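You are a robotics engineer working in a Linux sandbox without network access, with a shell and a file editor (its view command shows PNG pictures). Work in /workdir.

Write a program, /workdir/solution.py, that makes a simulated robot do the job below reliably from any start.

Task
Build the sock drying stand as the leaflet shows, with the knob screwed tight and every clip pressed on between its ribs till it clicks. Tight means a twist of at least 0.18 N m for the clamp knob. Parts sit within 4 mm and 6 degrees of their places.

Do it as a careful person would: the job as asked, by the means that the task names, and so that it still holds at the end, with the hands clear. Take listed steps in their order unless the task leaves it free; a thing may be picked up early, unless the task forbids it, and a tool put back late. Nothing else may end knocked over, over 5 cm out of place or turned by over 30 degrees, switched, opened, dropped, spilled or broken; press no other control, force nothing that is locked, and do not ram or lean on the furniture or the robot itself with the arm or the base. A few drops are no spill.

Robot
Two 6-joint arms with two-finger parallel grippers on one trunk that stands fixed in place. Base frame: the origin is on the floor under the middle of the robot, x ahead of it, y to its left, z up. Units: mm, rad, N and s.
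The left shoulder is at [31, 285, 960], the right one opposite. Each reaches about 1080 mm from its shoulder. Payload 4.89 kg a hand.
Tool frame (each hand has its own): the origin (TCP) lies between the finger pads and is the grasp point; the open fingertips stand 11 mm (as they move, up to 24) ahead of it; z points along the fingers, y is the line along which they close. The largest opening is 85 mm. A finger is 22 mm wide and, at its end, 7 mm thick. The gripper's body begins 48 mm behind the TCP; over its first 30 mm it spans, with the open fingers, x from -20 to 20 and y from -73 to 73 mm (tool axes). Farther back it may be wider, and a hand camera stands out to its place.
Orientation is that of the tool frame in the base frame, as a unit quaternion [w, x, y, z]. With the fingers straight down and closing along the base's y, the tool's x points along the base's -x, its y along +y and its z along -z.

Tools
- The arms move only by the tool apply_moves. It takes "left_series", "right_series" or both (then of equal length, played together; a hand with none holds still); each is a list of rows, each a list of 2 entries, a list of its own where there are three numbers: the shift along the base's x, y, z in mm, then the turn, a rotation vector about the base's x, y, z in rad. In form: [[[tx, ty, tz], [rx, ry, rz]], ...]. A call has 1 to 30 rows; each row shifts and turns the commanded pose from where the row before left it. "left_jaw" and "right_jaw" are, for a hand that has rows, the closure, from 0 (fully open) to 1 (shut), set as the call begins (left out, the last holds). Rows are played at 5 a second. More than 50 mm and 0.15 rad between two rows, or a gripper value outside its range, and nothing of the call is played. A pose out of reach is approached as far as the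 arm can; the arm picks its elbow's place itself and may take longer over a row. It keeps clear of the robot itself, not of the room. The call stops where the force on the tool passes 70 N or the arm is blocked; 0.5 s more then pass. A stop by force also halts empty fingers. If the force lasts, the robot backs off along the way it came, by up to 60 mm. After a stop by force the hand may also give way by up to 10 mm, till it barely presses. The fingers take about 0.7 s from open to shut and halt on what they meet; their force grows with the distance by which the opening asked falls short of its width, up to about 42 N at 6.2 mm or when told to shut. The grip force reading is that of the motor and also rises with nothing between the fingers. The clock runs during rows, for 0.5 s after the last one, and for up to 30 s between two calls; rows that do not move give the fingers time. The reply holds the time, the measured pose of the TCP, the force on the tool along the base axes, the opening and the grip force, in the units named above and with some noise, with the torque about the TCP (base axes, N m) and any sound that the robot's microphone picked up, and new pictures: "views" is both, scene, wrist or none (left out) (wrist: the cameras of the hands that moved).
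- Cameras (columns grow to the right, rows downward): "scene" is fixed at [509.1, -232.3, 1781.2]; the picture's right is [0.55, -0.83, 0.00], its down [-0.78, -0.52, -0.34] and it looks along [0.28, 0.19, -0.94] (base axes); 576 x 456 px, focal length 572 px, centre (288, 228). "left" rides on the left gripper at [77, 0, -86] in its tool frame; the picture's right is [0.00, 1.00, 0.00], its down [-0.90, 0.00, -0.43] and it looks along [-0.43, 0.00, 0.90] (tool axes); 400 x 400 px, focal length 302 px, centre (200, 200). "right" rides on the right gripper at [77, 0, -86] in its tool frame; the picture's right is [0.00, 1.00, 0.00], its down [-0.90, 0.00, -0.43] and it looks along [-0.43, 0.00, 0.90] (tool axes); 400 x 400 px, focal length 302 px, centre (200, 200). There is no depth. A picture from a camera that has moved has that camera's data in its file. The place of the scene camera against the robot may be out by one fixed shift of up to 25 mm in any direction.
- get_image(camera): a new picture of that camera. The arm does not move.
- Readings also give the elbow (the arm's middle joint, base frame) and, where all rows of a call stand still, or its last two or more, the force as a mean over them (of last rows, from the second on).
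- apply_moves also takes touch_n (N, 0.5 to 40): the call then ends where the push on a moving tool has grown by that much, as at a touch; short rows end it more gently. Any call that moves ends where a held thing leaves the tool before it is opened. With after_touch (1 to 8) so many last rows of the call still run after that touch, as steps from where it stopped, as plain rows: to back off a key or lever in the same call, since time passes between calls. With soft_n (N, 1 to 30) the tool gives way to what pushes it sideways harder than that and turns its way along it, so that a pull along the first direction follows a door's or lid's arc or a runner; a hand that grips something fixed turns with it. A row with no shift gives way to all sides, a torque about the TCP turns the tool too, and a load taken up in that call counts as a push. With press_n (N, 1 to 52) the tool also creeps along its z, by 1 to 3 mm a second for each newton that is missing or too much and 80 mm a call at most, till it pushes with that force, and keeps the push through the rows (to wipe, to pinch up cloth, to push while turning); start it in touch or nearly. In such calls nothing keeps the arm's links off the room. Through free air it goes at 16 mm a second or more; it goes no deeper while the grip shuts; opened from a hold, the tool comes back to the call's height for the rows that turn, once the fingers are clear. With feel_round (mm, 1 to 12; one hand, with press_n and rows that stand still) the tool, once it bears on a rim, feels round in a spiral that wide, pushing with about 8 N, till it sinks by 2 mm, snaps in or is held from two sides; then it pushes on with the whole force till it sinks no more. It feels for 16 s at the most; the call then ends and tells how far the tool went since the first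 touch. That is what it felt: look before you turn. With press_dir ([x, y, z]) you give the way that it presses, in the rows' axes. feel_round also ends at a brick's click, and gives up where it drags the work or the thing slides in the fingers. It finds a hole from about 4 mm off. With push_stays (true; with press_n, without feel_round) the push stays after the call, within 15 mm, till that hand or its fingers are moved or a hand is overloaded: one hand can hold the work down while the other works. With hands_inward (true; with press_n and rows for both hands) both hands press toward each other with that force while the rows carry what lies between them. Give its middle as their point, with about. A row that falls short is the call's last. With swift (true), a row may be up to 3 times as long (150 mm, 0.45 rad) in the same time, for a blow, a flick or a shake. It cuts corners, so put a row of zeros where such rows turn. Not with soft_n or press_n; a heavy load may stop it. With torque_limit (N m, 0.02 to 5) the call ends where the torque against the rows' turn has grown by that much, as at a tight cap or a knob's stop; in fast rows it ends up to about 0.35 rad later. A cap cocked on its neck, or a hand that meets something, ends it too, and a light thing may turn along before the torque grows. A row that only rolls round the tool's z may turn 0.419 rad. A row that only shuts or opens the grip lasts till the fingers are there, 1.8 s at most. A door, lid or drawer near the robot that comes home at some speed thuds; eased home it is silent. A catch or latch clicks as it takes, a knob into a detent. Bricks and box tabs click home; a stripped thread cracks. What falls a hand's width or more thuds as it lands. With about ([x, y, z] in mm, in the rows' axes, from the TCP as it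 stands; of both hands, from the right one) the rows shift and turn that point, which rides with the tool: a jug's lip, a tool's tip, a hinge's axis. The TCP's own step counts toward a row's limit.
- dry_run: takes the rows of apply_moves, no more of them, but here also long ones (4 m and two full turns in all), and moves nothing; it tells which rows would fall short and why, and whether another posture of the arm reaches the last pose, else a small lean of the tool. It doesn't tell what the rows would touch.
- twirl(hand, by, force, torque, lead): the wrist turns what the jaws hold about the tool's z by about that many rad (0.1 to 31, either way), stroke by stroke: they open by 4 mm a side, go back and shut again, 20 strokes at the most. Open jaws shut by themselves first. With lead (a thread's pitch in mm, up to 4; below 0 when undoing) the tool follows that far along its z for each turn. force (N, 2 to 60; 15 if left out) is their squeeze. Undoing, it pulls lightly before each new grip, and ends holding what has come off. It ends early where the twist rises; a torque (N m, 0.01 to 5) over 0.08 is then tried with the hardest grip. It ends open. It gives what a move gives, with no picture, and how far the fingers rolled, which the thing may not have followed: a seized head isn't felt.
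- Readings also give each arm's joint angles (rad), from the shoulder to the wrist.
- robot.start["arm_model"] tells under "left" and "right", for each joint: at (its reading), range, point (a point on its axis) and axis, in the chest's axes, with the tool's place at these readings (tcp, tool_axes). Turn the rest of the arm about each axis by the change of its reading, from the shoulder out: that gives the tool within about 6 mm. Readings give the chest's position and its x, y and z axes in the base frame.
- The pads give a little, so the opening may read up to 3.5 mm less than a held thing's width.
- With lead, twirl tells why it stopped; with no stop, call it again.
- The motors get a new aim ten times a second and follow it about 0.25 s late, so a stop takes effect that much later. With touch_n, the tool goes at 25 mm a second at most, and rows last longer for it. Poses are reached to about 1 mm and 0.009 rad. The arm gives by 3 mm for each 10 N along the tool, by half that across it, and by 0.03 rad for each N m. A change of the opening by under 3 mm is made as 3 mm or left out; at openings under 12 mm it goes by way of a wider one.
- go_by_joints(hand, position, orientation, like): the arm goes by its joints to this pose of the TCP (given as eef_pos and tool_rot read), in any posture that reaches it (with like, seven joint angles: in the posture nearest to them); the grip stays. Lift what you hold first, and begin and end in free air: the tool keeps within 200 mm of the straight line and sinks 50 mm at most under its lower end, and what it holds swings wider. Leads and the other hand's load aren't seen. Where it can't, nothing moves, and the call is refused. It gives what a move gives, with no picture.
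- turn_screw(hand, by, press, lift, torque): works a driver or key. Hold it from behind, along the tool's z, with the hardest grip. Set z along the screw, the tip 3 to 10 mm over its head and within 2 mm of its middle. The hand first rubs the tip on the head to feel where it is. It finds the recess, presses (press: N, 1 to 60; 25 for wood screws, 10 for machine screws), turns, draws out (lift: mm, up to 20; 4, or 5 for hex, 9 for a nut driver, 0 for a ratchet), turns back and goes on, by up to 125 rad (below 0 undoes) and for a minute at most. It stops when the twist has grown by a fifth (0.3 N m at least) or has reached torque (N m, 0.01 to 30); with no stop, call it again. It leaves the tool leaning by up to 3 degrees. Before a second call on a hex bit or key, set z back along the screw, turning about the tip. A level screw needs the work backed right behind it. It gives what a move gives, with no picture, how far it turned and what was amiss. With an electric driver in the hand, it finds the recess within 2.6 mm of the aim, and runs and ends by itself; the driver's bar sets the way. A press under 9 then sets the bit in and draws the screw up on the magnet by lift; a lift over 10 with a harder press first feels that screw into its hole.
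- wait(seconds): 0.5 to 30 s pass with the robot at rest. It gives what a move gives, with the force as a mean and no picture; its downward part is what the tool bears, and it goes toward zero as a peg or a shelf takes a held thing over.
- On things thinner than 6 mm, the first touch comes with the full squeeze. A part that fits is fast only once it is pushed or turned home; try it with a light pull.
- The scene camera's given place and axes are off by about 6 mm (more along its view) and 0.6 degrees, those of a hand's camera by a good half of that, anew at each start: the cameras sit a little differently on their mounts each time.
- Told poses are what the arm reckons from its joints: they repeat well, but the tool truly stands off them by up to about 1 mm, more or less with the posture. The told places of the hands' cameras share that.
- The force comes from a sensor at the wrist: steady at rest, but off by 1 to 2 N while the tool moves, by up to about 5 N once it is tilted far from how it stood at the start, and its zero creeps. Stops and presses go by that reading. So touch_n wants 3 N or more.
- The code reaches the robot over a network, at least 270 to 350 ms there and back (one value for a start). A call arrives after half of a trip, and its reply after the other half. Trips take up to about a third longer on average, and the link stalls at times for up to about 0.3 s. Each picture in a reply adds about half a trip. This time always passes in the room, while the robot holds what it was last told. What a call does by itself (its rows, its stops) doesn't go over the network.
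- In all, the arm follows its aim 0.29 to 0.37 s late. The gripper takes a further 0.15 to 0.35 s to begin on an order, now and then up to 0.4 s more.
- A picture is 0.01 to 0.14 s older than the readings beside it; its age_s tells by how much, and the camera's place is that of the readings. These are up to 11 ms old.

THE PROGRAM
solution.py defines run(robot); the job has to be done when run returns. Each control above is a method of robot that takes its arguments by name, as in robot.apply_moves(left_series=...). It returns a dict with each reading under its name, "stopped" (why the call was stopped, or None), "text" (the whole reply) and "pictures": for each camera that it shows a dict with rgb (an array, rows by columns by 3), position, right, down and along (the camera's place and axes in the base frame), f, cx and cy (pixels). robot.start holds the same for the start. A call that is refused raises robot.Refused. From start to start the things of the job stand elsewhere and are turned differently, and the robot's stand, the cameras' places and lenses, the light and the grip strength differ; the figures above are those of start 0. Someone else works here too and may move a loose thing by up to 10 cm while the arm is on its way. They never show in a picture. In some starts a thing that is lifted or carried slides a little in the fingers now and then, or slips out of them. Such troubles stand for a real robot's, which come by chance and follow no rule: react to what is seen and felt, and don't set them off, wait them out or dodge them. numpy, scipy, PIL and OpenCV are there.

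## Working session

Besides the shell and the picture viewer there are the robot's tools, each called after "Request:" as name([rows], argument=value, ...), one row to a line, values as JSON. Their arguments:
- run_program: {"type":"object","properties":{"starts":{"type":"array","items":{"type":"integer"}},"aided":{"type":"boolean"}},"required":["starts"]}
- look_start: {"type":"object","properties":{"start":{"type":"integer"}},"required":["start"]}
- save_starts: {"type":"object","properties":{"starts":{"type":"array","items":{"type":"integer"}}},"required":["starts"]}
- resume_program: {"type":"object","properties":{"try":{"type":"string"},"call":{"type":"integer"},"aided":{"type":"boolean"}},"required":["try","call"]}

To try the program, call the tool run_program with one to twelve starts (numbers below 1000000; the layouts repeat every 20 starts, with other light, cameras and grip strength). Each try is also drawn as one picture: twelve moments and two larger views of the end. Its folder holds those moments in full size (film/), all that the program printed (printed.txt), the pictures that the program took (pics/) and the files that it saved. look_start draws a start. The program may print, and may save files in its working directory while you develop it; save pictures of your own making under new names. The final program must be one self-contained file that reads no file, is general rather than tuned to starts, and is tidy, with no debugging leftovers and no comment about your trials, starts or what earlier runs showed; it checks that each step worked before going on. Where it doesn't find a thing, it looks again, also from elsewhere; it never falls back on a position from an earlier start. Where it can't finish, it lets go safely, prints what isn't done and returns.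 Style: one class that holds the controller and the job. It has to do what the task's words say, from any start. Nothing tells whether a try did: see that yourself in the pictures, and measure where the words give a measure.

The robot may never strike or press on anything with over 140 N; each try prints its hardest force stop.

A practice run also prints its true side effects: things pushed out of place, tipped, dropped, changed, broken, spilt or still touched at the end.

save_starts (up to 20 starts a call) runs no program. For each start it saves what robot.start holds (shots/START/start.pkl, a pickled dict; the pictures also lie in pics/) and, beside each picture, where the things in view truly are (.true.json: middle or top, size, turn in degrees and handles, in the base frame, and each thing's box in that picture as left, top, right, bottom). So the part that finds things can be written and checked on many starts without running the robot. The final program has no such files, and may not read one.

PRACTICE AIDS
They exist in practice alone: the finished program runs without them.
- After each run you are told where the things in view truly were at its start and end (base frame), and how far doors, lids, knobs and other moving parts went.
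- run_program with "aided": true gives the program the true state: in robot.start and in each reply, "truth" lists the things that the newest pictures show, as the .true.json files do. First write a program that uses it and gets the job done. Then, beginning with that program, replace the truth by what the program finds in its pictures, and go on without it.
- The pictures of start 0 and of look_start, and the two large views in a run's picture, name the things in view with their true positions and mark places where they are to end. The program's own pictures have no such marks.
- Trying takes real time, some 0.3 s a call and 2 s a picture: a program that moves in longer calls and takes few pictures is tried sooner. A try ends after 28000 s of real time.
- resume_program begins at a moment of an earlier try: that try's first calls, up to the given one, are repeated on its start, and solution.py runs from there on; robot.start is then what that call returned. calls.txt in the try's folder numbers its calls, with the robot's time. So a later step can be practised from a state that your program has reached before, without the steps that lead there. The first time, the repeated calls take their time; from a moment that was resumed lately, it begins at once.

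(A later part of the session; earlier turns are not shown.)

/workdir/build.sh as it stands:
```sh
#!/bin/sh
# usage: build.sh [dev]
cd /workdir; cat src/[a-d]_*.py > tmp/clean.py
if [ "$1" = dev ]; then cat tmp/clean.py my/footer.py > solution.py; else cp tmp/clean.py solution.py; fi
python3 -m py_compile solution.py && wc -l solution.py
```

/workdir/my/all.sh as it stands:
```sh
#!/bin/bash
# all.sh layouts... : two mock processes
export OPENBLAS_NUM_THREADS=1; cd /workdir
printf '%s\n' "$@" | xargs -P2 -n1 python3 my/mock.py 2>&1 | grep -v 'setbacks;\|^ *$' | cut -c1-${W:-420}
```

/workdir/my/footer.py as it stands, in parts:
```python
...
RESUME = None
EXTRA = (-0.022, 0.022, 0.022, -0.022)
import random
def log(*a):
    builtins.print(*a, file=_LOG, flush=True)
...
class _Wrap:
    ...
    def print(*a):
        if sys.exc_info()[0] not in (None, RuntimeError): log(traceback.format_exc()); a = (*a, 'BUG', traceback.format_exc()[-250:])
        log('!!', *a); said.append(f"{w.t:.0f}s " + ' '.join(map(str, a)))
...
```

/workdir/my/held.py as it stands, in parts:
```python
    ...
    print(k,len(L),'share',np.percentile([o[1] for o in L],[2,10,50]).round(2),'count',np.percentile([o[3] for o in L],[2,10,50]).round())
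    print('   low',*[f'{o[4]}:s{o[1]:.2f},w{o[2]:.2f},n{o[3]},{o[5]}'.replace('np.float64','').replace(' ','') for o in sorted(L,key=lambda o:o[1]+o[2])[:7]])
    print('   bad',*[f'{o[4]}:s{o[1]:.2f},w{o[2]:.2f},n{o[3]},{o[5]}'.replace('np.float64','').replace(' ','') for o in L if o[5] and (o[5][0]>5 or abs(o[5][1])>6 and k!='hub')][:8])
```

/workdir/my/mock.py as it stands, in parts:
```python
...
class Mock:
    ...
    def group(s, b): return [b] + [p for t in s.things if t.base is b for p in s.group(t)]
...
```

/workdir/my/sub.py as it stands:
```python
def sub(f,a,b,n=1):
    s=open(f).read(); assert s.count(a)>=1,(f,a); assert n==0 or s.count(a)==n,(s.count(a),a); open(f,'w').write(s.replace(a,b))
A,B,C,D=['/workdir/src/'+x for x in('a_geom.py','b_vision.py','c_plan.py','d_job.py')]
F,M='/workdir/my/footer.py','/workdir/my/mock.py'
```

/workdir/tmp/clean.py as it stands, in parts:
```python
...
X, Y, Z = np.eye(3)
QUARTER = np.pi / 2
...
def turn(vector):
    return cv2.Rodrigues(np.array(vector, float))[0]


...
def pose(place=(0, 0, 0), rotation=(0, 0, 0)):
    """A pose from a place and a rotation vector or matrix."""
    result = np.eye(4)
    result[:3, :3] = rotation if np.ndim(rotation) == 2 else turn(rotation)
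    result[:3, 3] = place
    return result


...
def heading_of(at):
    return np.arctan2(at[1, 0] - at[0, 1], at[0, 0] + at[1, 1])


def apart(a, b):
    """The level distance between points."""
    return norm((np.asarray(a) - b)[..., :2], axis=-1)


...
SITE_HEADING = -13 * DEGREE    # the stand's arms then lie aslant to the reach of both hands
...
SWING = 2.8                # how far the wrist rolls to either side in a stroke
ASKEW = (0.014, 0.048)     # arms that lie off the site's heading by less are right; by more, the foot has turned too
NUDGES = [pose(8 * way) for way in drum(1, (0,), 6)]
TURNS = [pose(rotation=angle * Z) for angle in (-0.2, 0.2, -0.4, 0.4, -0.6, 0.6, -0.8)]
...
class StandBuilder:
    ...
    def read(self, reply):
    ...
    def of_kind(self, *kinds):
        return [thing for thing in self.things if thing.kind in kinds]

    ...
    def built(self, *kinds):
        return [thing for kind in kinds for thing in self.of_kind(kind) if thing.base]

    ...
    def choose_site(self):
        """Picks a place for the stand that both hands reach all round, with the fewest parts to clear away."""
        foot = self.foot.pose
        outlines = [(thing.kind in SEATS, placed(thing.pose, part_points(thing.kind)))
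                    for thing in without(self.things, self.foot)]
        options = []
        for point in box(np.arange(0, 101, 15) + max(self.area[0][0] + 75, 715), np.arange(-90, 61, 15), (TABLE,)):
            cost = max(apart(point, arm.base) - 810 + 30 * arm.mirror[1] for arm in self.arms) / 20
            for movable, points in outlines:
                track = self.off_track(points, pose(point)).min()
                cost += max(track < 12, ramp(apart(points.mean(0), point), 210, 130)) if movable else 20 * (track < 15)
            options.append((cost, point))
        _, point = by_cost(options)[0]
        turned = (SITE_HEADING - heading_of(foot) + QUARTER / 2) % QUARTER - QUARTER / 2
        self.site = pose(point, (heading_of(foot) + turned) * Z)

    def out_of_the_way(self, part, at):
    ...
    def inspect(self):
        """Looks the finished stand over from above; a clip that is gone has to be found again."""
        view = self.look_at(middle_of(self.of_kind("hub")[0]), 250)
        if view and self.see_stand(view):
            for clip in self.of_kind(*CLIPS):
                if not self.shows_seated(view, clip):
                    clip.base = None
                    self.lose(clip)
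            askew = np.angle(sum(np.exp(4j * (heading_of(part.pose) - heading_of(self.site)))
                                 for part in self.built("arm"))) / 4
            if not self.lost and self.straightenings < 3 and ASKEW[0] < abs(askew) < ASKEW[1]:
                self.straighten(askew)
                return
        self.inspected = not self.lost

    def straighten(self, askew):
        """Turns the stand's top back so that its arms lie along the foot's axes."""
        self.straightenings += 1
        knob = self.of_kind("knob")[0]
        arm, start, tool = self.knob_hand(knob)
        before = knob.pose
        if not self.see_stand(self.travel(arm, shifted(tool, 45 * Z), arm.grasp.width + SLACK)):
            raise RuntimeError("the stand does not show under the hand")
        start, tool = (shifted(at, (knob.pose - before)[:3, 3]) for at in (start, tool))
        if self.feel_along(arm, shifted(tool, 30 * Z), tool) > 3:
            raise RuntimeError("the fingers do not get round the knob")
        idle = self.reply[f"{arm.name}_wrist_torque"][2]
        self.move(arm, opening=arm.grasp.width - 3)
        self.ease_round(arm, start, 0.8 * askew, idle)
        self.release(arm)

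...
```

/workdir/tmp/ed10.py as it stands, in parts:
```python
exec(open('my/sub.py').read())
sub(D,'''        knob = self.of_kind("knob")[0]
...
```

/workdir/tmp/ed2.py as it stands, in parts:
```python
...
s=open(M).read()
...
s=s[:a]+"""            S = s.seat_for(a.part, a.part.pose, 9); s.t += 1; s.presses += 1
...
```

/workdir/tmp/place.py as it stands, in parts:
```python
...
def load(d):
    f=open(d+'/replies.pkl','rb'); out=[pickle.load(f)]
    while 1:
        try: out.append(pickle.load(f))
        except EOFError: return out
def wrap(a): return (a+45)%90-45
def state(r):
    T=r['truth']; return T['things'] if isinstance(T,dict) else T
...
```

Request:
run_program(starts=[447,448,449,450,451,452,453,454,455,456,457,458], aided=true)

```text
start 447: the program ran to its end; ended at 858 s after 296 calls; force stops 0; side effects: none; picture: runs/027_start447/film.png
truly, at the start (base frame, mm): stand foot middle [876.0, 112.0, 762.0], turned -166.0 degrees; square pole middle [649.0, 337.0, 753.0], turned 81.0 degrees; arm hub middle [687.0, -407.0, 752.0], turned 76.0 degrees; stand arm middle [783.0, 293.0, 746.0], turned 38.0 degrees; stand arm middle [816.0, 434.0, 762.0], turned -102.0 degrees; stand arm middle [1033.0, 247.0, 746.0], turned 75.0 degrees; stand arm middle [904.0, 415.0, 762.0], turned -102.0 degrees; clamp knob middle [763.0, -249.0, 751.0], turned -118.0 degrees; blue sock clip middle [759.0, -174.0, 766.0], turned -122.0 degrees; blue sock clip middle [841.0, -236.0, 766.0], turned -99.0 degrees; blue sock clip middle [751.0, -323.0, 766.0], turned -68.0 degrees; blue sock clip middle [821.0, -332.0, 766.0], turned -67.0 degrees; yellow sock clip middle [855.0, -140.0, 748.0], turned 111.0 degrees; yellow sock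 clip middle [920.0, -200.0, 766.0], turned -85.0 degrees; yellow sock clip middle [979.0, -238.0, 766.0], turned -82.0 degrees; yellow sock clip middle [1001.0, -359.0, 766.0], turned -84.0 degrees
truly, at the end (base frame, mm): stand foot middle [721.0, -47.0, 762.0], turned 167.0 degrees; square pole middle [721.0, -47.0, 867.0], turned 167.0 degrees; arm hub middle [721.0, -46.0, 942.0], turned 77.0 degrees; stand arm middle [800.0, -65.0, 952.0], turned -13.0 degrees; stand arm middle [740.0, 33.0, 952.0], turned 77.0 degrees; stand arm middle [642.0, -27.0, 952.0], turned 167.0 degrees; stand arm middle [702.0, -126.0, 952.0], turned -103.0 degrees; clamp knob middle [721.0, -47.0, 979.0], turned -70.0 degrees; blue sock clip middle [737.0, 24.0, 947.0], turned -102.0 degrees; blue sock clip middle [705.0, -117.0, 946.0], turned -102.0 degrees; blue sock clip middle [651.0, -30.0, 946.0], turned -13.0 degrees; blue sock clip middle [791.0, -63.0, 946.0], turned -13.0 degrees; yellow sock clip middle [750.0, 79.0, 947.0], turned -102.0 degrees; yellow sock clip middle [692.0, -171.0, 946.0], turned -103.0 degrees; yellow sock clip middle [597.0, -17.0, 946.0], turned -13.0 degrees; yellow sock clip middle [845.0, -76.0, 946.0], turned -12.0 degrees
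2 setbacks; 0 drops; 784s The stand is built. calls 296 cpu 34

start 448: the program ran to its end; ended at 982 s after 333 calls; force stops 0; side effects: none; picture: runs/027_start448/film.png
truly, at the start (base frame, mm): stand foot middle [906.0, -99.0, 762.0], turned -89.0 degrees; square pole middle [675.0, 276.0, 753.0], turned 77.0 degrees; arm hub middle [710.0, -150.0, 752.0], turned -79.0 degrees; stand arm middle [851.0, 47.0, 746.0], turned 164.0 degrees; stand arm middle [1005.0, 227.0, 746.0], turned -60.0 degrees; stand arm middle [862.0, 257.0, 762.0], turned -110.0 degrees; stand arm middle [839.0, 420.0, 746.0], turned -60.0 degrees; clamp knob middle [680.0, -434.0, 751.0], turned -54.0 degrees; blue sock clip middle [813.0, -244.0, 766.0], turned -79.0 degrees; blue sock clip middle [763.0, -296.0, 766.0], turned -83.0 degrees; blue sock clip middle [821.0, -380.0, 766.0], turned -81.0 degrees; blue sock clip middle [949.0, -339.0, 766.0], turned -110.0 degrees; yellow sock clip middle [963.0, -238.0, 766.0], turned -87.0 degrees; yellow sock clip middle [905.0, -290.0, 766.0], turned -76.0 degrees; yellow sock clip middle [1043.0, -367.0, 766.0], turned -93.0 degrees; yellow sock clip middle [907.0, -479.0, 766.0], turned -77.0 degrees
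truly, at the end (base frame, mm): stand foot middle [712.0, -62.0, 762.0], turned -103.0 degrees; square pole middle [712.0, -62.0, 867.0], turned 168.0 degrees; arm hub middle [712.0, -62.0, 942.0], turned -13.0 degrees; stand arm middle [792.0, -80.0, 952.0], turned -12.0 degrees; stand arm middle [633.0, -43.0, 952.0], turned 167.0 degrees; stand arm middle [694.0, -141.0, 952.0], turned -103.0 degrees; stand arm middle [730.0, 18.0, 952.0], turned 78.0 degrees; clamp knob middle [712.0, -62.0, 979.0], turned -21.0 degrees; blue sock clip middle [696.0, -132.0, 946.0], turned -104.0 degrees; blue sock clip middle [643.0, -45.0, 947.0], turned -13.0 degrees; blue sock clip middle [783.0, -78.0, 946.0], turned -12.0 degrees; blue sock clip middle [728.0, 9.0, 946.0], turned -103.0 degrees; yellow sock clip middle [683.0, -186.0, 946.0], turned -103.0 degrees; yellow sock clip middle [838.0, -90.0, 946.0], turned -13.0 degrees; yellow sock clip middle [739.0, 63.0, 946.0], turned -103.0 degrees; yellow sock clip middle [588.0, -33.0, 947.0], turned -13.0 degrees
1 setbacks; 0 drops; 902s The stand is built. calls 333 cpu 30

start 449: the program ran to its end; ended at 1062 s after 348 calls; force stops 0; side effects: none; picture: runs/027_start449/film.png
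truly, at the start (base frame, mm): stand foot middle [902.0, 94.0, 762.0], turned 179.0 degrees; square pole middle [736.0, 171.0, 753.0], turned 34.0 degrees; arm hub middle [723.0, 21.0, 752.0], turned 39.0 degrees; stand arm middle [716.0, 362.0, 746.0], turned -19.0 degrees; stand arm middle [712.0, 580.0, 746.0], turned 10.0 degrees; stand arm middle [889.0, 317.0, 746.0], turned 63.0 degrees; stand arm middle [940.0, 352.0, 746.0], turned 73.0 degrees; clamp knob middle [746.0, -160.0, 751.0], turned -92.0 degrees; blue sock clip middle [804.0, -67.0, 748.0], turned 177.0 degrees; blue sock clip middle [835.0, -127.0, 766.0], turned -90.0 degrees; blue sock clip middle [823.0, -192.0, 748.0], turned -92.0 degrees; blue sock clip middle [745.0, -273.0, 766.0], turned -96.0 degrees; yellow sock clip middle [929.0, -36.0, 766.0], turned -71.0 degrees; yellow sock clip middle [974.0, -115.0, 748.0], turned -13.0 degrees; yellow sock clip middle [959.0, -194.0, 766.0], turned -85.0 degrees; yellow sock clip middle [924.0, -279.0, 766.0], turned -108.0 degrees
truly, at the end (base frame, mm): stand foot middle [722.0, 6.0, 762.0], turned 167.0 degrees; square pole middle [722.0, 6.0, 867.0], turned 77.0 degrees; arm hub middle [722.0, 6.0, 942.0], turned 76.0 degrees; stand arm middle [801.0, -15.0, 952.0], turned -14.0 degrees; stand arm middle [643.0, 27.0, 952.0], turned 165.0 degrees; stand arm middle [701.0, -73.0, 952.0], turned -105.0 degrees; stand arm middle [742.0, 85.0, 952.0], turned 76.0 degrees; clamp knob middle [722.0, 6.0, 979.0], turned -118.0 degrees; blue sock clip middle [652.0, 24.0, 946.0], turned 166.0 degrees; blue sock clip middle [740.0, 76.0, 946.0], turned -105.0 degrees; blue sock clip middle [792.0, -12.0, 947.0], turned 167.0 degrees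; blue sock clip middle [703.0, -64.0, 946.0], turned -104.0 degrees; yellow sock clip middle [754.0, 130.0, 946.0], turned -104.0 degrees; yellow sock clip middle [846.0, -26.0, 947.0], turned 166.0 degrees; yellow sock clip middle [598.0, 38.0, 946.0], turned 166.0 degrees; yellow sock clip middle [689.0, -118.0, 946.0], turned -104.0 degrees
1 setbacks; 0 drops; 990s The stand is built. calls 348 cpu 39

start 450: the program ran to its end; ended at 1035 s after 327 calls; force stops 0; side effects: none; picture: runs/027_start450/film.png
truly, at the start (base frame, mm): stand foot middle [727.0, 19.0, 762.0], turned 33.0 degrees; square pole middle [674.0, 411.0, 753.0], turned 81.0 degrees; arm hub middle [671.0, -293.0, 752.0], turned -123.0 degrees; stand arm middle [654.0, 212.0, 746.0], turned 116.0 degrees; stand arm middle [924.0, 120.0, 746.0], turned 45.0 degrees; stand arm middle [872.0, 243.0, 746.0], turned -168.0 degrees; stand arm middle [921.0, 429.0, 762.0], turned -83.0 degrees; clamp knob middle [765.0, -327.0, 751.0], turned -163.0 degrees; blue sock clip middle [714.0, -172.0, 748.0], turned -175.0 degrees; blue sock clip middle [809.0, -222.0, 748.0], turned 130.0 degrees; blue sock clip middle [839.0, -303.0, 766.0], turned -90.0 degrees; blue sock clip middle [842.0, -372.0, 766.0], turned -66.0 degrees; yellow sock clip middle [964.0, -99.0, 748.0], turned -149.0 degrees; yellow sock clip middle [911.0, -182.0, 766.0], turned -61.0 degrees; yellow sock clip middle [1004.0, -302.0, 748.0], turned 140.0 degrees; yellow sock clip middle [897.0, -264.0, 766.0], turned -75.0 degrees
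truly, at the end (base frame, mm): stand foot middle [715.0, -46.0, 762.0], turned 77.0 degrees; square pole middle [715.0, -46.0, 867.0], turned 166.0 degrees; arm hub middle [715.0, -46.0, 942.0], turned -105.0 degrees; stand arm middle [794.0, -67.0, 952.0], turned -14.0 degrees; stand arm middle [636.0, -24.0, 952.0], turned 165.0 degrees; stand arm middle [735.0, 34.0, 952.0], turned 76.0 degrees; stand arm middle [693.0, -125.0, 952.0], turned -105.0 degrees; clamp knob middle [715.0, -46.0, 979.0], turned -111.0 degrees; blue sock clip middle [645.0, -27.0, 946.0], turned 165.0 degrees; blue sock clip middle [784.0, -64.0, 946.0], turned 165.0 degrees; blue sock clip middle [696.0, -115.0, 947.0], turned -104.0 degrees; blue sock clip middle [733.0, 24.0, 946.0], turned 77.0 degrees; yellow sock clip middle [681.0, -170.0, 947.0], turned 75.0 degrees; yellow sock clip middle [839.0, -78.0, 946.0], turned -14.0 degrees; yellow sock clip middle [746.0, 78.0, 946.0], turned -104.0 degrees; yellow sock clip middle [591.0, -12.0, 946.0], turned -15.0 degrees
2 setbacks; 0 drops; 955s The stand is built. calls 327 cpu 38

start 451: the program ran to its end; ended at 934 s after 315 calls; force stops 0; side effects: none; picture: runs/027_start451/film.png
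truly, at the start (base frame, mm): stand foot middle [740.0, -69.0, 762.0], turned 168.0 degrees; square pole middle [667.0, 230.0, 753.0], turned 88.0 degrees; arm hub middle [690.0, -265.0, 752.0], turned -22.0 degrees; stand arm middle [725.0, 125.0, 746.0], turned 85.0 degrees; stand arm middle [842.0, 112.0, 746.0], turned -40.0 degrees; stand arm middle [994.0, 189.0, 746.0], turned 81.0 degrees; stand arm middle [989.0, 352.0, 746.0], turned 179.0 degrees; clamp knob middle [698.0, -387.0, 751.0], turned -126.0 degrees; blue sock clip middle [952.0, -175.0, 748.0], turned -138.0 degrees; blue sock clip middle [768.0, -320.0, 766.0], turned -100.0 degrees; blue sock clip middle [785.0, -374.0, 748.0], turned 91.0 degrees; blue sock clip middle [805.0, -490.0, 766.0], turned -71.0 degrees; yellow sock clip middle [816.0, -261.0, 766.0], turned -62.0 degrees; yellow sock clip middle [915.0, -259.0, 766.0], turned -61.0 degrees; yellow sock clip middle [929.0, -393.0, 766.0], turned -120.0 degrees; yellow sock clip middle [947.0, -327.0, 766.0], turned -55.0 degrees
truly, at the end (base frame, mm): stand foot middle [725.0, -63.0, 762.0], turned 166.0 degrees; square pole middle [725.0, -63.0, 867.0], turned 167.0 degrees; arm hub middle [725.0, -63.0, 942.0], turned -15.0 degrees; stand arm middle [804.0, -84.0, 952.0], turned -14.0 degrees; stand arm middle [646.0, -43.0, 952.0], turned 167.0 degrees; stand arm middle [705.0, -142.0, 952.0], turned -104.0 degrees; stand arm middle [744.0, 17.0, 952.0], turned 77.0 degrees; clamp knob middle [725.0, -63.0, 979.0], turned -156.0 degrees; blue sock clip middle [655.0, -46.0, 946.0], turned 166.0 degrees; blue sock clip middle [742.0, 7.0, 947.0], turned -103.0 degrees; blue sock clip middle [795.0, -81.0, 946.0],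 turned 167.0 degrees; blue sock clip middle [707.0, -133.0, 946.0], turned -104.0 degrees; yellow sock clip middle [694.0, -187.0, 946.0], turned -104.0 degrees; yellow sock clip middle [601.0, -33.0, 946.0], turned -13.0 degrees; yellow sock clip middle [754.0, 62.0, 947.0], turned -103.0 degrees; yellow sock clip middle [849.0, -95.0, 946.0], turned -14.0 degrees
1 setbacks; 0 drops; 860s The stand is built. calls 315 cpu 30

start 452: the program ran to its end; ended at 1034 s after 356 calls; force stops 0; side effects: none; picture: runs/027_start452/film.png
truly, at the start (base frame, mm): stand foot middle [740.0, -21.0, 762.0], turned 79.0 degrees; square pole middle [698.0, 390.0, 753.0], turned 91.0 degrees; arm hub middle [957.0, 5.0, 752.0], turned -23.0 degrees; stand arm middle [875.0, 176.0, 746.0], turned 32.0 degrees; stand arm middle [995.0, 454.0, 746.0], turned -90.0 degrees; stand arm middle [622.0, 350.0, 746.0], turned -76.0 degrees; stand arm middle [780.0, 335.0, 746.0], turned -63.0 degrees; clamp knob middle [735.0, -298.0, 751.0], turned -73.0 degrees; blue sock clip middle [757.0, -196.0, 748.0], turned -54.0 degrees; blue sock clip middle [842.0, -213.0, 748.0], turned -107.0 degrees; blue sock clip middle [818.0, -299.0, 766.0], turned -89.0 degrees; blue sock clip middle [840.0, -399.0, 766.0], turned -113.0 degrees; yellow sock clip middle [934.0, -165.0, 766.0], turned -120.0 degrees; yellow sock clip middle [1001.0, -169.0, 766.0], turned -75.0 degrees; yellow sock clip middle [984.0, -281.0, 748.0], turned -14.0 degrees; yellow sock clip middle [954.0, -382.0, 766.0], turned -110.0 degrees
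truly, at the end (base frame, mm): stand foot middle [716.0, -47.0, 762.0], turned 77.0 degrees; square pole middle [716.0, -47.0, 867.0], turned 167.0 degrees; arm hub middle [716.0, -47.0, 942.0], turned -15.0 degrees; stand arm middle [795.0, -68.0, 952.0], turned -14.0 degrees; stand arm middle [736.0, 32.0, 952.0], turned 76.0 degrees; stand arm middle [696.0, -126.0, 952.0], turned -104.0 degrees; stand arm middle [636.0, -27.0, 952.0], turned 166.0 degrees; clamp knob middle [716.0, -47.0, 979.0], turned -35.0 degrees; blue sock clip middle [646.0, -30.0, 946.0], turned -14.0 degrees; blue sock clip middle [785.0, -65.0, 946.0], turned -15.0 degrees; blue sock clip middle [698.0, -117.0, 946.0], turned -104.0 degrees; blue sock clip middle [734.0, 23.0, 947.0], turned -104.0 degrees; yellow sock clip middle [747.0, 77.0, 947.0], turned -105.0 degrees; yellow sock clip middle [592.0, -16.0, 946.0], turned -14.0 degrees; yellow sock clip middle [840.0, -79.0, 946.0], turned 165.0 degrees; yellow sock clip middle [685.0, -171.0, 946.0], turned -104.0 degrees
1 setbacks; 0 drops; 962s The stand is built. calls 356 cpu 41

start 453: the program ran to its end; ended at 986 s after 334 calls; force stops 0; side effects: none; picture: runs/027_start453/film.png
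truly, at the start (base frame, mm): stand foot middle [821.0, 80.0, 762.0], turned 61.0 degrees; square pole middle [645.0, 308.0, 753.0], turned 84.0 degrees; arm hub middle [763.0, -92.0, 752.0], turned 67.0 degrees; stand arm middle [763.0, 494.0, 746.0], turned -81.0 degrees; stand arm middle [819.0, 325.0, 762.0], turned -90.0 degrees; stand arm middle [864.0, 325.0, 762.0], turned -90.0 degrees; stand arm middle [1018.0, 336.0, 746.0], turned 89.0 degrees; clamp knob middle [726.0, -272.0, 751.0], turned 131.0 degrees; blue sock clip middle [893.0, -87.0, 748.0], turned 65.0 degrees; blue sock clip middle [852.0, -225.0, 766.0], turned -73.0 degrees; blue sock clip middle [846.0, -299.0, 748.0], turned -122.0 degrees; blue sock clip middle [800.0, -396.0, 766.0], turned -69.0 degrees; yellow sock clip middle [922.0, -181.0, 766.0], turned -117.0 degrees; yellow sock clip middle [942.0, -246.0, 766.0], turned -96.0 degrees; yellow sock clip middle [1031.0, -276.0, 766.0], turned -85.0 degrees; yellow sock clip middle [976.0, -368.0, 748.0], turned 7.0 degrees
truly, at the end (base frame, mm): stand foot middle [717.0, -62.0, 762.0], turned 77.0 degrees; square pole middle [717.0, -62.0, 867.0], turned 166.0 degrees; arm hub middle [717.0, -62.0, 942.0], turned 75.0 degrees; stand arm middle [796.0, -83.0, 952.0], turned -15.0 degrees; stand arm middle [740.0, 17.0, 952.0], turned 74.0 degrees; stand arm middle [697.0, -141.0, 952.0], turned -104.0 degrees; stand arm middle [639.0, -40.0, 952.0], turned 165.0 degrees; clamp knob middle [717.0, -62.0, 979.0], turned 157.0 degrees; blue sock clip middle [700.0, -132.0, 947.0], turned 76.0 degrees; blue sock clip middle [787.0, -80.0, 946.0], turned -15.0 degrees; blue sock clip middle [737.0, 8.0, 946.0], turned -105.0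 degrees; blue sock clip middle [648.0, -42.0, 946.0], turned -15.0 degrees; yellow sock clip middle [752.0, 62.0, 946.0], turned -106.0 degrees; yellow sock clip middle [686.0, -186.0, 947.0], turned -104.0 degrees; yellow sock clip middle [841.0, -95.0, 946.0], turned -15.0 degrees; yellow sock clip middle [594.0, -28.0, 946.0], turned -13.0 degrees
0 setbacks; 0 drops; 910s The stand is built. calls 334 cpu 38

start 454: the program ran to its end; ended at 861 s after 293 calls; force stops 0; side effects: none; picture: runs/027_start454/film.png
truly, at the start (base frame, mm): stand foot middle [753.0, -15.0, 762.0], turned 97.0 degrees; square pole middle [701.0, 430.0, 753.0], turned 74.0 degrees; arm hub middle [669.0, -319.0, 752.0], turned -74.0 degrees; stand arm middle [800.0, 205.0, 746.0], turned -33.0 degrees; stand arm middle [878.0, 415.0, 762.0], turned -92.0 degrees; stand arm middle [964.0, 240.0, 746.0], turned -137.0 degrees; stand arm middle [1099.0, 283.0, 746.0], turned 177.0 degrees; clamp knob middle [698.0, -203.0, 751.0], turned 58.0 degrees; blue sock clip middle [948.0, -94.0, 748.0], turned -8.0 degrees; blue sock clip middle [791.0, -234.0, 766.0], turned -121.0 degrees; blue sock clip middle [953.0, -206.0, 766.0], turned -112.0 degrees; blue sock clip middle [741.0, -388.0, 766.0], turned -111.0 degrees; yellow sock clip middle [830.0, -177.0, 766.0], turned -82.0 degrees; yellow sock clip middle [889.0, -231.0, 766.0], turned -83.0 degrees; yellow sock clip middle [1065.0, -274.0, 766.0], turned -101.0 degrees; yellow sock clip middle [927.0, -359.0, 748.0], turned -22.0 degrees
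truly, at the end (base frame, mm): stand foot middle [714.0, -32.0, 762.0], turned 76.0 degrees; square pole middle [714.0, -32.0, 867.0], turned -104.0 degrees; arm hub middle [714.0, -32.0, 942.0], turned -14.0 degrees; stand arm middle [734.0, 48.0, 952.0], turned 76.0 degrees; stand arm middle [694.0, -111.0, 952.0], turned -104.0 degrees; stand arm middle [793.0, -53.0, 952.0], turned -15.0 degrees; stand arm middle [635.0, -11.0, 952.0], turned 165.0 degrees; clamp knob middle [714.0, -32.0, 979.0], turned 18.0 degrees; blue sock clip middle [731.0, 38.0, 946.0], turned -104.0 degrees; blue sock clip middle [696.0, -102.0, 947.0], turned -104.0 degrees; blue sock clip middle [644.0, -13.0, 947.0], turned -15.0 degrees; blue sock clip middle [783.0, -50.0, 946.0], turned -14.0 degrees; yellow sock clip middle [745.0, 92.0, 946.0], turned -104.0 degrees; yellow sock clip middle [682.0, -156.0, 947.0], turned -104.0 degrees; yellow sock clip middle [837.0, -65.0, 946.0], turned 165.0 degrees; yellow sock clip middle [590.0, 1.0, 946.0], turned -14.0 degrees
0 setbacks; 0 drops; 788s The stand is built. calls 293 cpu 34

start 455: the program ran to its end; ended at 893 s after 286 calls; force stops 0; side effects: none; picture: runs/027_start455/film.png
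truly, at the start (base frame, mm): stand foot middle [857.0, -79.0, 762.0], turned -102.0 degrees; square pole middle [680.0, 261.0, 753.0], turned 95.0 degrees; arm hub middle [1017.0, -300.0, 752.0], turned -90.0 degrees; stand arm middle [844.0, 167.0, 746.0], turned -76.0 degrees; stand arm middle [847.0, 324.0, 762.0], turned -84.0 degrees; stand arm middle [891.0, 328.0, 762.0], turned -84.0 degrees; stand arm middle [961.0, 158.0, 746.0], turned 69.0 degrees; clamp knob middle [702.0, -413.0, 751.0], turned -166.0 degrees; blue sock clip middle [844.0, -218.0, 766.0], turned -91.0 degrees; blue sock clip middle [757.0, -271.0, 748.0], turned 149.0 degrees; blue sock clip middle [793.0, -346.0, 766.0], turned -90.0 degrees; blue sock clip middle [812.0, -460.0, 748.0], turned 74.0 degrees; yellow sock clip middle [946.0, -234.0, 766.0], turned -84.0 degrees; yellow sock clip middle [918.0, -275.0, 766.0], turned -105.0 degrees; yellow sock clip middle [911.0, -339.0, 748.0], turned 64.0 degrees; yellow sock clip middle [903.0, -461.0, 748.0], turned 71.0 degrees
truly, at the end (base frame, mm): stand foot middle [743.0, -60.0, 762.0], turned -103.0 degrees; square pole middle [743.0, -60.0, 867.0], turned 167.0 degrees; arm hub middle [743.0, -60.0, 942.0], turned -14.0 degrees; stand arm middle [822.0, -79.0, 952.0], turned -13.0 degrees; stand arm middle [724.0, -139.0, 952.0], turned -103.0 degrees; stand arm middle [761.0, 20.0, 952.0], turned 77.0 degrees; stand arm middle [663.0, -39.0, 952.0], turned 165.0 degrees; clamp knob middle [743.0, -60.0, 979.0], turned -115.0 degrees; blue sock clip middle [759.0, 10.0, 946.0], turned -103.0 degrees; blue sock clip middle [813.0, -77.0, 947.0], turned 167.0 degrees; blue sock clip middle [726.0, -130.0, 946.0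], turned -104.0 degrees; blue sock clip middle [673.0, -42.0, 946.0], turned 167.0 degrees; yellow sock clip middle [713.0, -184.0, 946.0], turned -104.0 degrees; yellow sock clip middle [771.0, 65.0, 946.0], turned -102.0 degrees; yellow sock clip middle [619.0, -28.0, 946.0], turned 165.0 degrees; yellow sock clip middle [867.0, -90.0, 947.0], turned 167.0 degrees
2 setbacks; 0 drops; 817s The stand is built. calls 286 cpu 32

start 456: the program ran to its end; ended at 876 s after 289 calls; force stops 0; side effects: none; picture: runs/027_start456/film.png
truly, at the start (base frame, mm): stand foot middle [768.0, -37.0, 762.0], turned 15.0 degrees; square pole middle [675.0, 254.0, 753.0], turned 86.0 degrees; arm hub middle [665.0, -408.0, 752.0], turned 140.0 degrees; stand arm middle [773.0, 372.0, 762.0], turned -111.0 degrees; stand arm middle [663.0, 471.0, 746.0], turned -111.0 degrees; stand arm middle [984.0, 345.0, 746.0], turned -104.0 degrees; stand arm middle [923.0, 161.0, 746.0], turned 120.0 degrees; clamp knob middle [722.0, -218.0, 751.0], turned -105.0 degrees; blue sock clip middle [933.0, -126.0, 766.0], turned -87.0 degrees; blue sock clip middle [796.0, -207.0, 766.0], turned -78.0 degrees; blue sock clip middle [764.0, -320.0, 766.0], turned -99.0 degrees; blue sock clip middle [806.0, -373.0, 766.0], turned -60.0 degrees; yellow sock clip middle [889.0, -172.0, 766.0], turned -100.0 degrees; yellow sock clip middle [963.0, -239.0, 766.0], turned -110.0 degrees; yellow sock clip middle [884.0, -281.0, 748.0], turned 150.0 degrees; yellow sock clip middle [991.0, -335.0, 748.0], turned -83.0 degrees
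truly, at the end (base frame, mm): stand foot middle [717.0, -46.0, 762.0], turned -13.0 degrees; square pole middle [717.0, -46.0, 867.0], turned 167.0 degrees; arm hub middle [717.0, -46.0, 942.0], turned 167.0 degrees; stand arm middle [700.0, -126.0, 952.0], turned -102.0 degrees; stand arm middle [638.0, -28.0, 952.0], turned 167.0 degrees; stand arm middle [797.0, -64.0, 952.0], turned -12.0 degrees; stand arm middle [735.0, 33.0, 952.0], turned 78.0 degrees; clamp knob middle [717.0, -46.0, 979.0], turned -139.0 degrees; blue sock clip middle [647.0, -30.0, 946.0], turned -13.0 degrees; blue sock clip middle [733.0, 24.0, 946.0], turned -102.0 degrees; blue sock clip middle [702.0, -116.0, 946.0], turned -102.0 degrees; blue sock clip middle [788.0, -62.0, 947.0], turned -12.0 degrees; yellow sock clip middle [691.0, -171.0, 946.0], turned -102.0 degrees; yellow sock clip middle [745.0, 79.0, 946.0], turned -103.0 degrees; yellow sock clip middle [842.0, -74.0, 947.0], turned 168.0 degrees; yellow sock clip middle [592.0, -17.0, 946.0], turned 167.0 degrees
0 setbacks; 0 drops; 804s The stand is built. calls 289 cpu 30

start 457: the program ran to its end; ended at 1062 s after 347 calls; force stops 0; side effects: none; picture: runs/027_start457/film.png
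truly, at the start (base frame, mm): stand foot middle [884.0, 171.0, 762.0], turned 23.0 degrees; square pole middle [651.0, 491.0, 753.0], turned 96.0 degrees; arm hub middle [722.0, 124.0, 752.0], turned -88.0 degrees; stand arm middle [777.0, 481.0, 762.0], turned -52.0 degrees; stand arm middle [827.0, 359.0, 746.0], turned -163.0 degrees; stand arm middle [848.0, 536.0, 762.0], turned -52.0 degrees; stand arm middle [884.0, 563.0, 762.0], turned -52.0 degrees; clamp knob middle [762.0, -114.0, 751.0], turned -4.0 degrees; blue sock clip middle [818.0, -51.0, 766.0], turned -89.0 degrees; blue sock clip middle [715.0, -33.0, 766.0], turned -63.0 degrees; blue sock clip middle [734.0, -190.0, 748.0], turned -58.0 degrees; blue sock clip middle [782.0, -254.0, 766.0], turned -71.0 degrees; yellow sock clip middle [881.0, -27.0, 766.0], turned -111.0 degrees; yellow sock clip middle [957.0, -24.0, 766.0], turned -107.0 degrees; yellow sock clip middle [932.0, -131.0, 748.0], turned -171.0 degrees; yellow sock clip middle [1021.0, -144.0, 766.0], turned -66.0 degrees
truly, at the end (base frame, mm): stand foot middle [712.0, -31.0, 762.0], turned -13.0 degrees; square pole middle [712.0, -31.0, 867.0], turned 168.0 degrees; arm hub middle [712.0, -31.0, 942.0], turned -103.0 degrees; stand arm middle [693.0, -111.0, 952.0], turned -103.0 degrees; stand arm middle [632.0, -13.0, 952.0], turned 167.0 degrees; stand arm middle [730.0, 48.0, 952.0], turned 78.0 degrees; stand arm middle [792.0, -50.0, 953.0], turned -13.0 degrees; clamp knob middle [712.0, -31.0, 979.0], turned -20.0 degrees; blue sock clip middle [642.0, -15.0, 946.0], turned 167.0 degrees; blue sock clip middle [782.0, -48.0, 947.0], turned -12.0 degrees; blue sock clip middle [728.0, 39.0, 946.0], turned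 -102.0 degrees; blue sock clip middle [696.0, -101.0, 946.0], turned -103.0 degrees; yellow sock clip middle [683.0, -156.0, 946.0], turned -103.0 degrees; yellow sock clip middle [739.0, 94.0, 946.0], turned -102.0 degrees; yellow sock clip middle [837.0, -60.0, 947.0], turned 167.0 degrees; yellow sock clip middle [587.0, -3.0, 946.0], turned -13.0 degrees
3 setbacks; 0 drops; 983s The stand is built. calls 347 cpu 43

start 458: the program ran to its end; ended at 848 s after 285 calls; force stops 0; side effects: none; picture: runs/027_start458/film.png
truly, at the start (base frame, mm): stand foot middle [764.0, 12.0, 762.0], turned -104.0 degrees; square pole middle [678.0, 381.0, 753.0], turned 70.0 degrees; arm hub middle [688.0, -158.0, 752.0], turned -8.0 degrees; stand arm middle [859.0, 189.0, 746.0], turned 156.0 degrees; stand arm middle [825.0, 379.0, 762.0], turned -106.0 degrees; stand arm middle [868.0, 366.0, 762.0], turned -106.0 degrees; stand arm middle [912.0, 354.0, 762.0], turned -106.0 degrees; clamp knob middle [732.0, -294.0, 751.0], turned 104.0 degrees; blue sock clip middle [925.0, -64.0, 766.0], turned -88.0 degrees; blue sock clip middle [883.0, -183.0, 766.0], turned -87.0 degrees; blue sock clip middle [843.0, -263.0, 766.0], turned -71.0 degrees; blue sock clip middle [802.0, -316.0, 766.0], turned -59.0 degrees; yellow sock clip middle [921.0, -132.0, 766.0], turned -111.0 degrees; yellow sock clip middle [1019.0, -211.0, 766.0], turned -87.0 degrees; yellow sock clip middle [1018.0, -302.0, 766.0], turned -55.0 degrees; yellow sock clip middle [795.0, -408.0, 748.0], turned -124.0 degrees
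truly, at the end (base frame, mm): stand foot middle [716.0, -63.0, 762.0], turned -103.0 degrees; square pole middle [716.0, -62.0, 867.0], turned 167.0 degrees; arm hub middle [715.0, -62.0, 942.0], turned -13.0 degrees; stand arm middle [795.0, -82.0, 952.0], turned -14.0 degrees; stand arm middle [636.0, -44.0, 952.0], turned 168.0 degrees; stand arm middle [734.0, 17.0, 952.0], turned 77.0 degrees; stand arm middle [696.0, -142.0, 952.0], turned -103.0 degrees; clamp knob middle [716.0, -62.0, 979.0], turned 154.0 degrees; blue sock clip middle [698.0, -132.0, 947.0], turned -103.0 degrees; blue sock clip middle [732.0, 8.0, 946.0], turned -103.0 degrees; blue sock clip middle [785.0, -80.0, 946.0], turned -13.0 degrees; blue sock clip middle [645.0, -46.0, 946.0], turned -12.0 degrees; yellow sock clip middle [840.0, -93.0, 946.0], turned 167.0 degrees; yellow sock clip middle [591.0, -34.0, 946.0], turned -12.0 degrees; yellow sock clip middle [686.0, -187.0, 947.0], turned -103.0 degrees; yellow sock clip middle [745.0, 62.0, 946.0], turned -103.0 degrees
1 setbacks; 0 drops; 774s The stand is built. calls 285 cpu 33
```

```bash
cd /workdir && export OPENBLAS_NUM_THREADS=1 && cat > tmp/st.py <<'E'
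import sys,glob,re,numpy as np
runs=sys.argv[1:]; sys.argv=sys.argv[:1]
exec(open('tmp/place.py').read().split('for run in')[0])
R=[]
for d in [d for run in runs for d in sorted(glob.glob(f'runs/{run}_start*'))]:
    rs=load(d); L=open(d+'/log.txt').read().split('\n')
    num=lambda i:[int(m.group(1)) for l in L[i:i+40] if (m:=re.match(r'\s+#(\d+)',l))]
    def crown(n):
        T=state(rs[n]); P=np.array([t['centre'] for t in T if 'clip' in t['name'] or 'stand arm' in t['name']])[:,:2]
        f=next((t for t in T if 'foot' in t['name']),None); Y=np.array([t['centre'] for t in T if 'yellow' in t['name']])[:,:2]
        if len(Y)<4: return np.nan,np.nan,np.nan
        v=P-Y.mean(0); w=(v**2).sum(1); a=wrap(np.degrees(np.arctan2(v[:,1],v[:,0]))+13)
        u=Y-f['centre'][:2]; e=2.24*wrap(np.degrees(np.arctan2(u[:,1],u[:,0]))-f['yaw'])
        return (a*w).sum()/w.sum(), wrap(f['yaw']+13), np.abs(e).max()
    out=''; prev=None; cmd=None
    for i,l in enumerate(L):
        if l.startswith('inspect'):
            n=next(n for n in num(i) if rs[n].get('pictures')); c,f,e=crown(n)
            if cmd is not None: R.append((cmd,roll,c-prev,prev-f,op,tz0,tz1)); out+=f' >{cmd:+.1f}/{roll:+.1f} o{op:.0f} T{tz0:+.2f},{tz1:+.2f}> '; cmd=None
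            else: out+=f'f{f:+.0f} '
            out+=f'[{c:+.1f} e{e:.1f}]'; prev=c
        elif l.startswith('EXTRA'): out+=' ||'
        elif l.startswith('straighten'):
            cmd=-0.8*np.degrees(float(l.split()[1])); ns=[n for n in num(i)]
            h='left' if 'left_series' in rs[ns[0]]['args'] else 'right'
            k=next(n for n in ns if 'touch_n' in rs[n]['args'])+1; m=next(n for n in ns if n>k and h+'_jaw' in rs[n]['args'])-1
            roll=-np.degrees(rs[m][h+'_joint angles'][6]-rs[k-1][h+'_joint angles'][6])*(1 if h=='right' else -1)
            op=rs[k][h+'_opening']; z=rs[k-1][h+'_wrist_torque'][2]; tz0=rs[k][h+'_wrist_torque'][2]-z; tz1=rs[m][h+'_wrist_torque'][2]-z
    print(d[-3:],out)
R=np.array(R); R=R[np.isfinite(R).all(1)]
if len(R)>3:
    A=np.c_[R[:,1],np.ones(len(R))]; k=np.linalg.lstsq(A,R[:,2],rcond=None)[0]; print('actual = %.2f*roll %+.2f'%tuple(k),'resid',(R[:,2]-A@k).std().round(2),'cmd resid',(R[:,2]-R[:,0]).std().round(2))
E
timeout 550 python tmp/st.py 027 2>&1 | head -c 6000; grep -h '^!!' runs/027_start*/log.txt | sort | uniq -c
```

```text
447 f+0 [-0.1 e1.3] || >+1.0/+1.2 o34 T-0.01,+0.00> [+0.9 e3.0] >-1.0/-1.1 o34 T-0.01,+0.00> [-0.1 e1.3] >-1.0/-1.0 o34 T-0.01,+0.00> [-1.2 e3.3] >+1.0/+0.5 o34 T+0.01,+0.00> [-0.2 e1.3]
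448 f+0 [-0.8 e2.6] || >+1.0/+1.1 o34 T+0.00,-0.04> [+0.4 e2.0] >-1.0/-0.8 o34 T+0.00,+0.00> [-0.1 e1.3] >-1.0/-1.1 o34 T+0.00,-0.01> [-1.0 e3.5] >+1.0/+0.9 o34 T+0.00,-0.01> [+0.2 e1.8]
449 f+0 [-1.9 e4.3] >+1.5/+1.9 o35 T+0.00,-0.03> [-0.5 e1.3] || >+1.0/+0.3 o35 T+0.01,-0.05> [-0.4 e1.3] >-1.0/-1.1 o35 T+0.00,+0.00> [-1.7 e4.3] >-1.0/-0.7 o35 T+0.00,+0.06> [-2.4 e6.5] >+1.0/+1.0 o35 T-0.01,-0.01> [-1.6 e4.3]
450 f+0 [-0.8 e2.3] || >+1.0/+0.3 o36 T+0.00,+0.00> [-0.2 e1.3] >-1.0/-1.4 o36 T-0.02,+0.00> [-1.5 e4.3] >-1.0/-1.3 o36 T+0.00,+0.04> [-2.6 e6.5] >+1.0/+0.4 o36 T+0.00,-0.01> [-1.9 e5.2]
451 f-1 [-1.5 e2.0] >+0.8/+0.6 o34 T-0.01,-0.01> [-0.9 e2.1] || >+1.0/+0.7 o34 T+0.00,-0.08> [-0.3 e3.1] >-1.0/-1.1 o34 T+0.01,-0.01> [-1.2 e1.1] >-1.0/-1.0 o34 T+0.01,-0.01> [-2.0 e3.3] >+1.0/+0.8 o34 T+0.00,-0.04> [-0.9 e2.1]
452 f+0 [-1.5 e3.5] >+1.2/+0.8 o36 T+0.00,-0.01> [-0.5 e1.3] || >+1.0/+0.9 o36 T+0.00,-0.03> [+0.4 e1.8] >-1.0/-1.0 o36 T+0.00,+0.01> [-0.9 e2.3] >-1.0/-1.4 o36 T+0.00,+0.00> [-2.3 e5.5] >+1.0/+1.0 o36 T+0.01,+0.00> [-1.2 e3.3]
453 f+0 [-2.1 e6.2] >+1.4/+0.9 o36 T+0.00,-0.04> [-1.1 e4.3] >+0.7/+0.5 o36 T-0.02,-0.05> [-0.7 e3.0] || >+1.0/+0.5 o36 T+0.00,-0.06> [-0.5 e3.0] >-1.0/-1.1 o36 T+0.00,+0.00> [-1.5 e5.2] >-1.0/-1.1 o36 T+0.00,+0.02> [-2.7 e8.4] >+1.0/+0.5 o36 T+0.00,+0.01> [-2.1 e6.2]
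454 f-1 [-1.2 e1.3] || >+1.0/+0.9 o34 T+0.00,-0.02> [-0.1 e4.1] >-1.0/-1.0 o34 T+0.00,+0.01> [-1.2 e1.3] >-1.0/-0.9 o34 T+0.00,+0.01> [-2.1 e3.3] >+1.0/+0.6 o34 T+0.00,+0.00> [-1.6 e2.3]
455 f+0 [-1.1 e5.2] >+0.8/+0.6 o36 T-0.01,-0.04> [-0.9 e4.3] || >+1.0/+0.5 o36 T-0.01,-0.03> [-0.4 e3.0] >-1.0/-1.2 o36 T+0.01,+0.02> [-1.3 e5.2] >-1.0/-0.5 o36 T+0.00,-0.02> [-1.8 e6.2] >+1.0/+1.0 o36 T+0.00,-0.03> [-0.6 e3.3]
456 f+0 [-0.4 e2.3] || >+1.0/+1.0 o34 T+0.02,+0.00> [+0.7 e2.8] >-1.0/-0.6 o34 T-0.01,-0.02> [+0.3 e1.8] >-1.0/-0.8 o34 T+0.00,+0.03> [-0.5 e2.3] >+1.0/+0.9 o34 T+0.00,+0.01> [+0.4 e2.8]
457 f+0 [-0.0 e0.9] || >+1.0/+0.5 o36 T+0.01,+0.01> [+0.2 e1.8] >-1.0/-0.6 o36 T+0.01,+0.00> [-0.7 e2.1] >-1.0/-0.6 o36 T+0.00,+0.01> [-1.2 e3.3] >+1.0/+1.1 o36 T+0.00,-0.02> [+0.1 e1.8]
458 f+0 [-0.0 e1.3] || >+1.0/+1.0 o36 T-0.01,-0.03> [+0.9 e3.0] >-1.0/-1.0 o36 T+0.01,+0.00> [-0.0 e1.3] >-1.0/-1.5 o36 T+0.00,+0.03> [-1.4 e4.5] >+1.0/+1.0 o36 T+0.00,-0.01> [-0.4 e1.3]
actual = 0.97*roll +0.03 resid 0.2 cmd resid 0.32
      1 !! Setback: the arm slipped out of the hand.
      2 !! Setback: the blue slipped out of the hand.
      1 !! Setback: the fingers did not get the arm.
      1 !! Setback: the fingers did not get the blue.
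      1 !! Setback: the fingers did not get the pole.
      1 !! Setback: the foot is not where it was.
      1 !! Setback: the hub is not where it was.
      1 !! Setback: the hub slipped out of the hand.
      1 !! Setback: the yellow sits askew in the hand.
      4 !! Setback: the yellow slipped out of the hand.
     12 !! The stand is built.
```

```bash
cd /workdir && export OPENBLAS_NUM_THREADS=1 && cat > tmp/mc.py <<'E'
import numpy as np
def sim(rule,N=200000,gain=.8,rounds=3):
    g=np.random.default_rng(1)
    f=g.normal(-.2,.3,N)-(g.random(N)<.07)*g.uniform(.5,4.5,N)
    m=g.normal(-.4,.65,N); d=g.standard_t(6,(N,4))*.48; p=np.zeros(N); bias=g.normal(.12,.2,N)[:,None]+g.normal(0,.25,(N,4)); live=np.ones(N,bool); acts=0
    for _ in range(rounds):
        seen=(f+m+p)[:,None]+d+bias+g.normal(0,.1,(N,1))+g.normal(0,.18,(N,4))
        a=rule(seen)*live; live=a!=0; acts+=live.mean()
        p=np.where(live,np.clip(p-gain*a*.88+g.normal(0,.3,N),-1.9,1.5),p)
    return (np.abs((m+p)[:,None]+d).max(1)*2.24>4).mean().round(4),round(acts,2)
mid=lambda s:(s.max(1)+s.min(1))/2
print('none',sim(lambda s:0*s[:,0]))
print('mean',sim(lambda s:s.mean(1)*((abs(s.mean(1))>.8)&(abs(s.mean(1))<2.75))))
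for lo,w,hi in [(.8,0,2.75),(.6,0,2.75),(.45,0,2.75),(.4,1.2,2.75),(.4,1.4,2.75),(.3,1.3,2.75),(.4,1.3,2.4),(.4,1.3,2.1),(.4,1.3,3)]:
  print(lo,w,hi,[sim(lambda s:mid(s)*((abs(mid(s))>lo)&(abs(s).max(1)>w)&(abs(mid(s))<hi)),gain=k) for k in (.6,.8,1)])
E
python tmp/mc.py | sed 's/np.float64//g'
```

```text
none ((0.1797), (0.0))
mean ((0.071), (0.48))
0.8 0 2.75 [((0.0655), (0.58)), ((0.0646), (0.49)), ((0.0662), (0.46))]
0.6 0 2.75 [((0.0572), (0.85)), ((0.057), (0.72)), ((0.0595), (0.65))]
0.45 0 2.75 [((0.0544), (1.13)), ((0.0543), (0.96)), ((0.0563), (0.87))]
0.4 1.2 2.75 [((0.0548), (0.88)), ((0.0547), (0.76)), ((0.0568), (0.69))]
0.4 1.4 2.75 [((0.0575), (0.68)), ((0.0574), (0.59)), ((0.0596), (0.54))]
0.3 1.3 2.75 [((0.0557), (0.82)), ((0.0557), (0.71)), ((0.0576), (0.66))]
0.4 1.3 2.4 [((0.0602), (0.74)), ((0.0603), (0.64)), ((0.0624), (0.58))]
0.4 1.3 2.1 [((0.0704), (0.7)), ((0.0704), (0.59)), ((0.0725), (0.54))]
0.4 1.3 3 [((0.0553), (0.8)), ((0.0554), (0.69)), ((0.0575), (0.63))]
```

```bash
cd /workdir && cat > tmp/ed11.py <<'E'
exec(open('my/sub.py').read())
sub(D,'''        """Looks the finished stand over from above; a clip that is gone has to be found again."""
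''','''        """Looks the finished stand over: a clip that is gone has to be found, and a top that is askew put right."""
''')
sub(D,'''            askew = np.angle(sum(np.exp(4j * (heading_of(part.pose) - heading_of(self.site)))
                                 for part in self.built("arm"))) / 4
            if not self.lost and self.straightenings < 3 and ASKEW[0] < abs(askew) < ASKEW[1]:
                self.straighten(askew)
                return
        self.inspected = not self.lost

''','''            if not self.lost and self.straightenings < 3 and ASKEW[0] < abs(self.askew()) < ASKEW[1]:
                self.straighten(self.askew())
                return
        self.inspected = not self.lost

    def askew(self):
        """The turn of the stand's top off the site's heading, midway between its outer clips that stray most."""
        ways = np.array([(clip.pose - self.of_kind("knob")[0].pose)[:3, 3] for clip in self.of_kind("yellow")])
        turns = off_square(np.arctan2(ways[:, 1], ways[:, 0]) - heading_of(self.site))
        return (turns.min() + turns.max()) / 2

''')
sub(D,'''        turned = (SITE_HEADING - heading_of(foot) + QUARTER / 2) % QUARTER - QUARTER / 2
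        self.site = pose(point, (heading_of(foot) + turned) * Z)
''','''        self.site = pose(point, (heading_of(foot) + off_square(SITE_HEADING - heading_of(foot))) * Z)
''')
sub(A,'''def apart(a, b):
''','''def off_square(angle):
    """What is left of an angle beside the nearest whole quarter turn."""
    return (angle + QUARTER / 2) % QUARTER - QUARTER / 2


def apart(a, b):
''')
sub(D,'''ASKEW = (0.014, 0.048)     # arms that lie off the site's heading by less are right; by more, the foot has turned too
''','''ASKEW = (0.01, 0.048)      # a top that is off the site's heading by less is right; by more, the foot has turned with it
''')
sub(D,'''        """Turns the stand's top back so that its arms lie along the foot's axes."""
''','''        """Turns the stand's top back by its knob, so that its arms lie along the foot's axes."""
''')
sub(F,"EXTRA = (-0.022, 0.022, 0.022, -0.022)\n","EXTRA = ()\n")
E
python tmp/ed11.py && ./build.sh dev && awk 'length>120' src/*.py; export OPENBLAS_NUM_THREADS=1; P=0.08 timeout 560 my/all.sh 0:1 1:2 2:1 3:3 4:2 5:1 6:1 7:2 2>&1 | cut -c1-330 | tail -12; grep -c "^straighten" tmp/m0_1/log.txt tmp/m1_2/log.txt tmp/m2_1/log.txt tmp/m3_3/log.txt; grep -l Traceback tmp/m[0-7]_[123]/log.txt | xargs -r ls -la --time-style=full-iso | head
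```

```text
2196 solution.py
      638s the blue is not where it was. 825s the yellow slipped out of the hand.
== 2:1: built 15/15 screw 37.8 stops 25 presses 12 sim 809s wall 37s 156s slid; 602s slip blue 
      602s the blue slipped out of the hand.
== 3:3: built 15/15 screw 37.8 stops 47 presses 12 sim 745s wall 34s 560s slid 
== 5:1: built 15/15 screw 37.8 stops 21 presses 13 sim 752s wall 35s 129s slid; 173s slid; 652s moved yellow 
      656s the yellow is not where it was.
== 4:2: built 15/15 screw 37.8 stops 26 presses 13 sim 947s wall 51s 302s moved arm; 669s moved yellow; 723s slip yellow 
      306s the arm is not where it was. 671s the yellow is not where it was. 723s the yellow slipped out of the hand.
== 6:1: built 15/15 screw 37.8 stops 30 presses 82 sim 1161s wall 42s 598s slid; 917s moved yellow; 1081s slid 
      921s the yellow is not where it was.
== 7:2: built 15/15 screw 37.8 stops 20 presses 12 sim 782s wall 40s 254s slip arm; 281s slip arm 
      254s the arm slipped out of the hand. 281s the arm slipped out of the hand.
tmp/m0_1/log.txt:3
tmp/m1_2/log.txt:0
tmp/m2_1/log.txt:0
tmp/m3_3/log.txt:0
```

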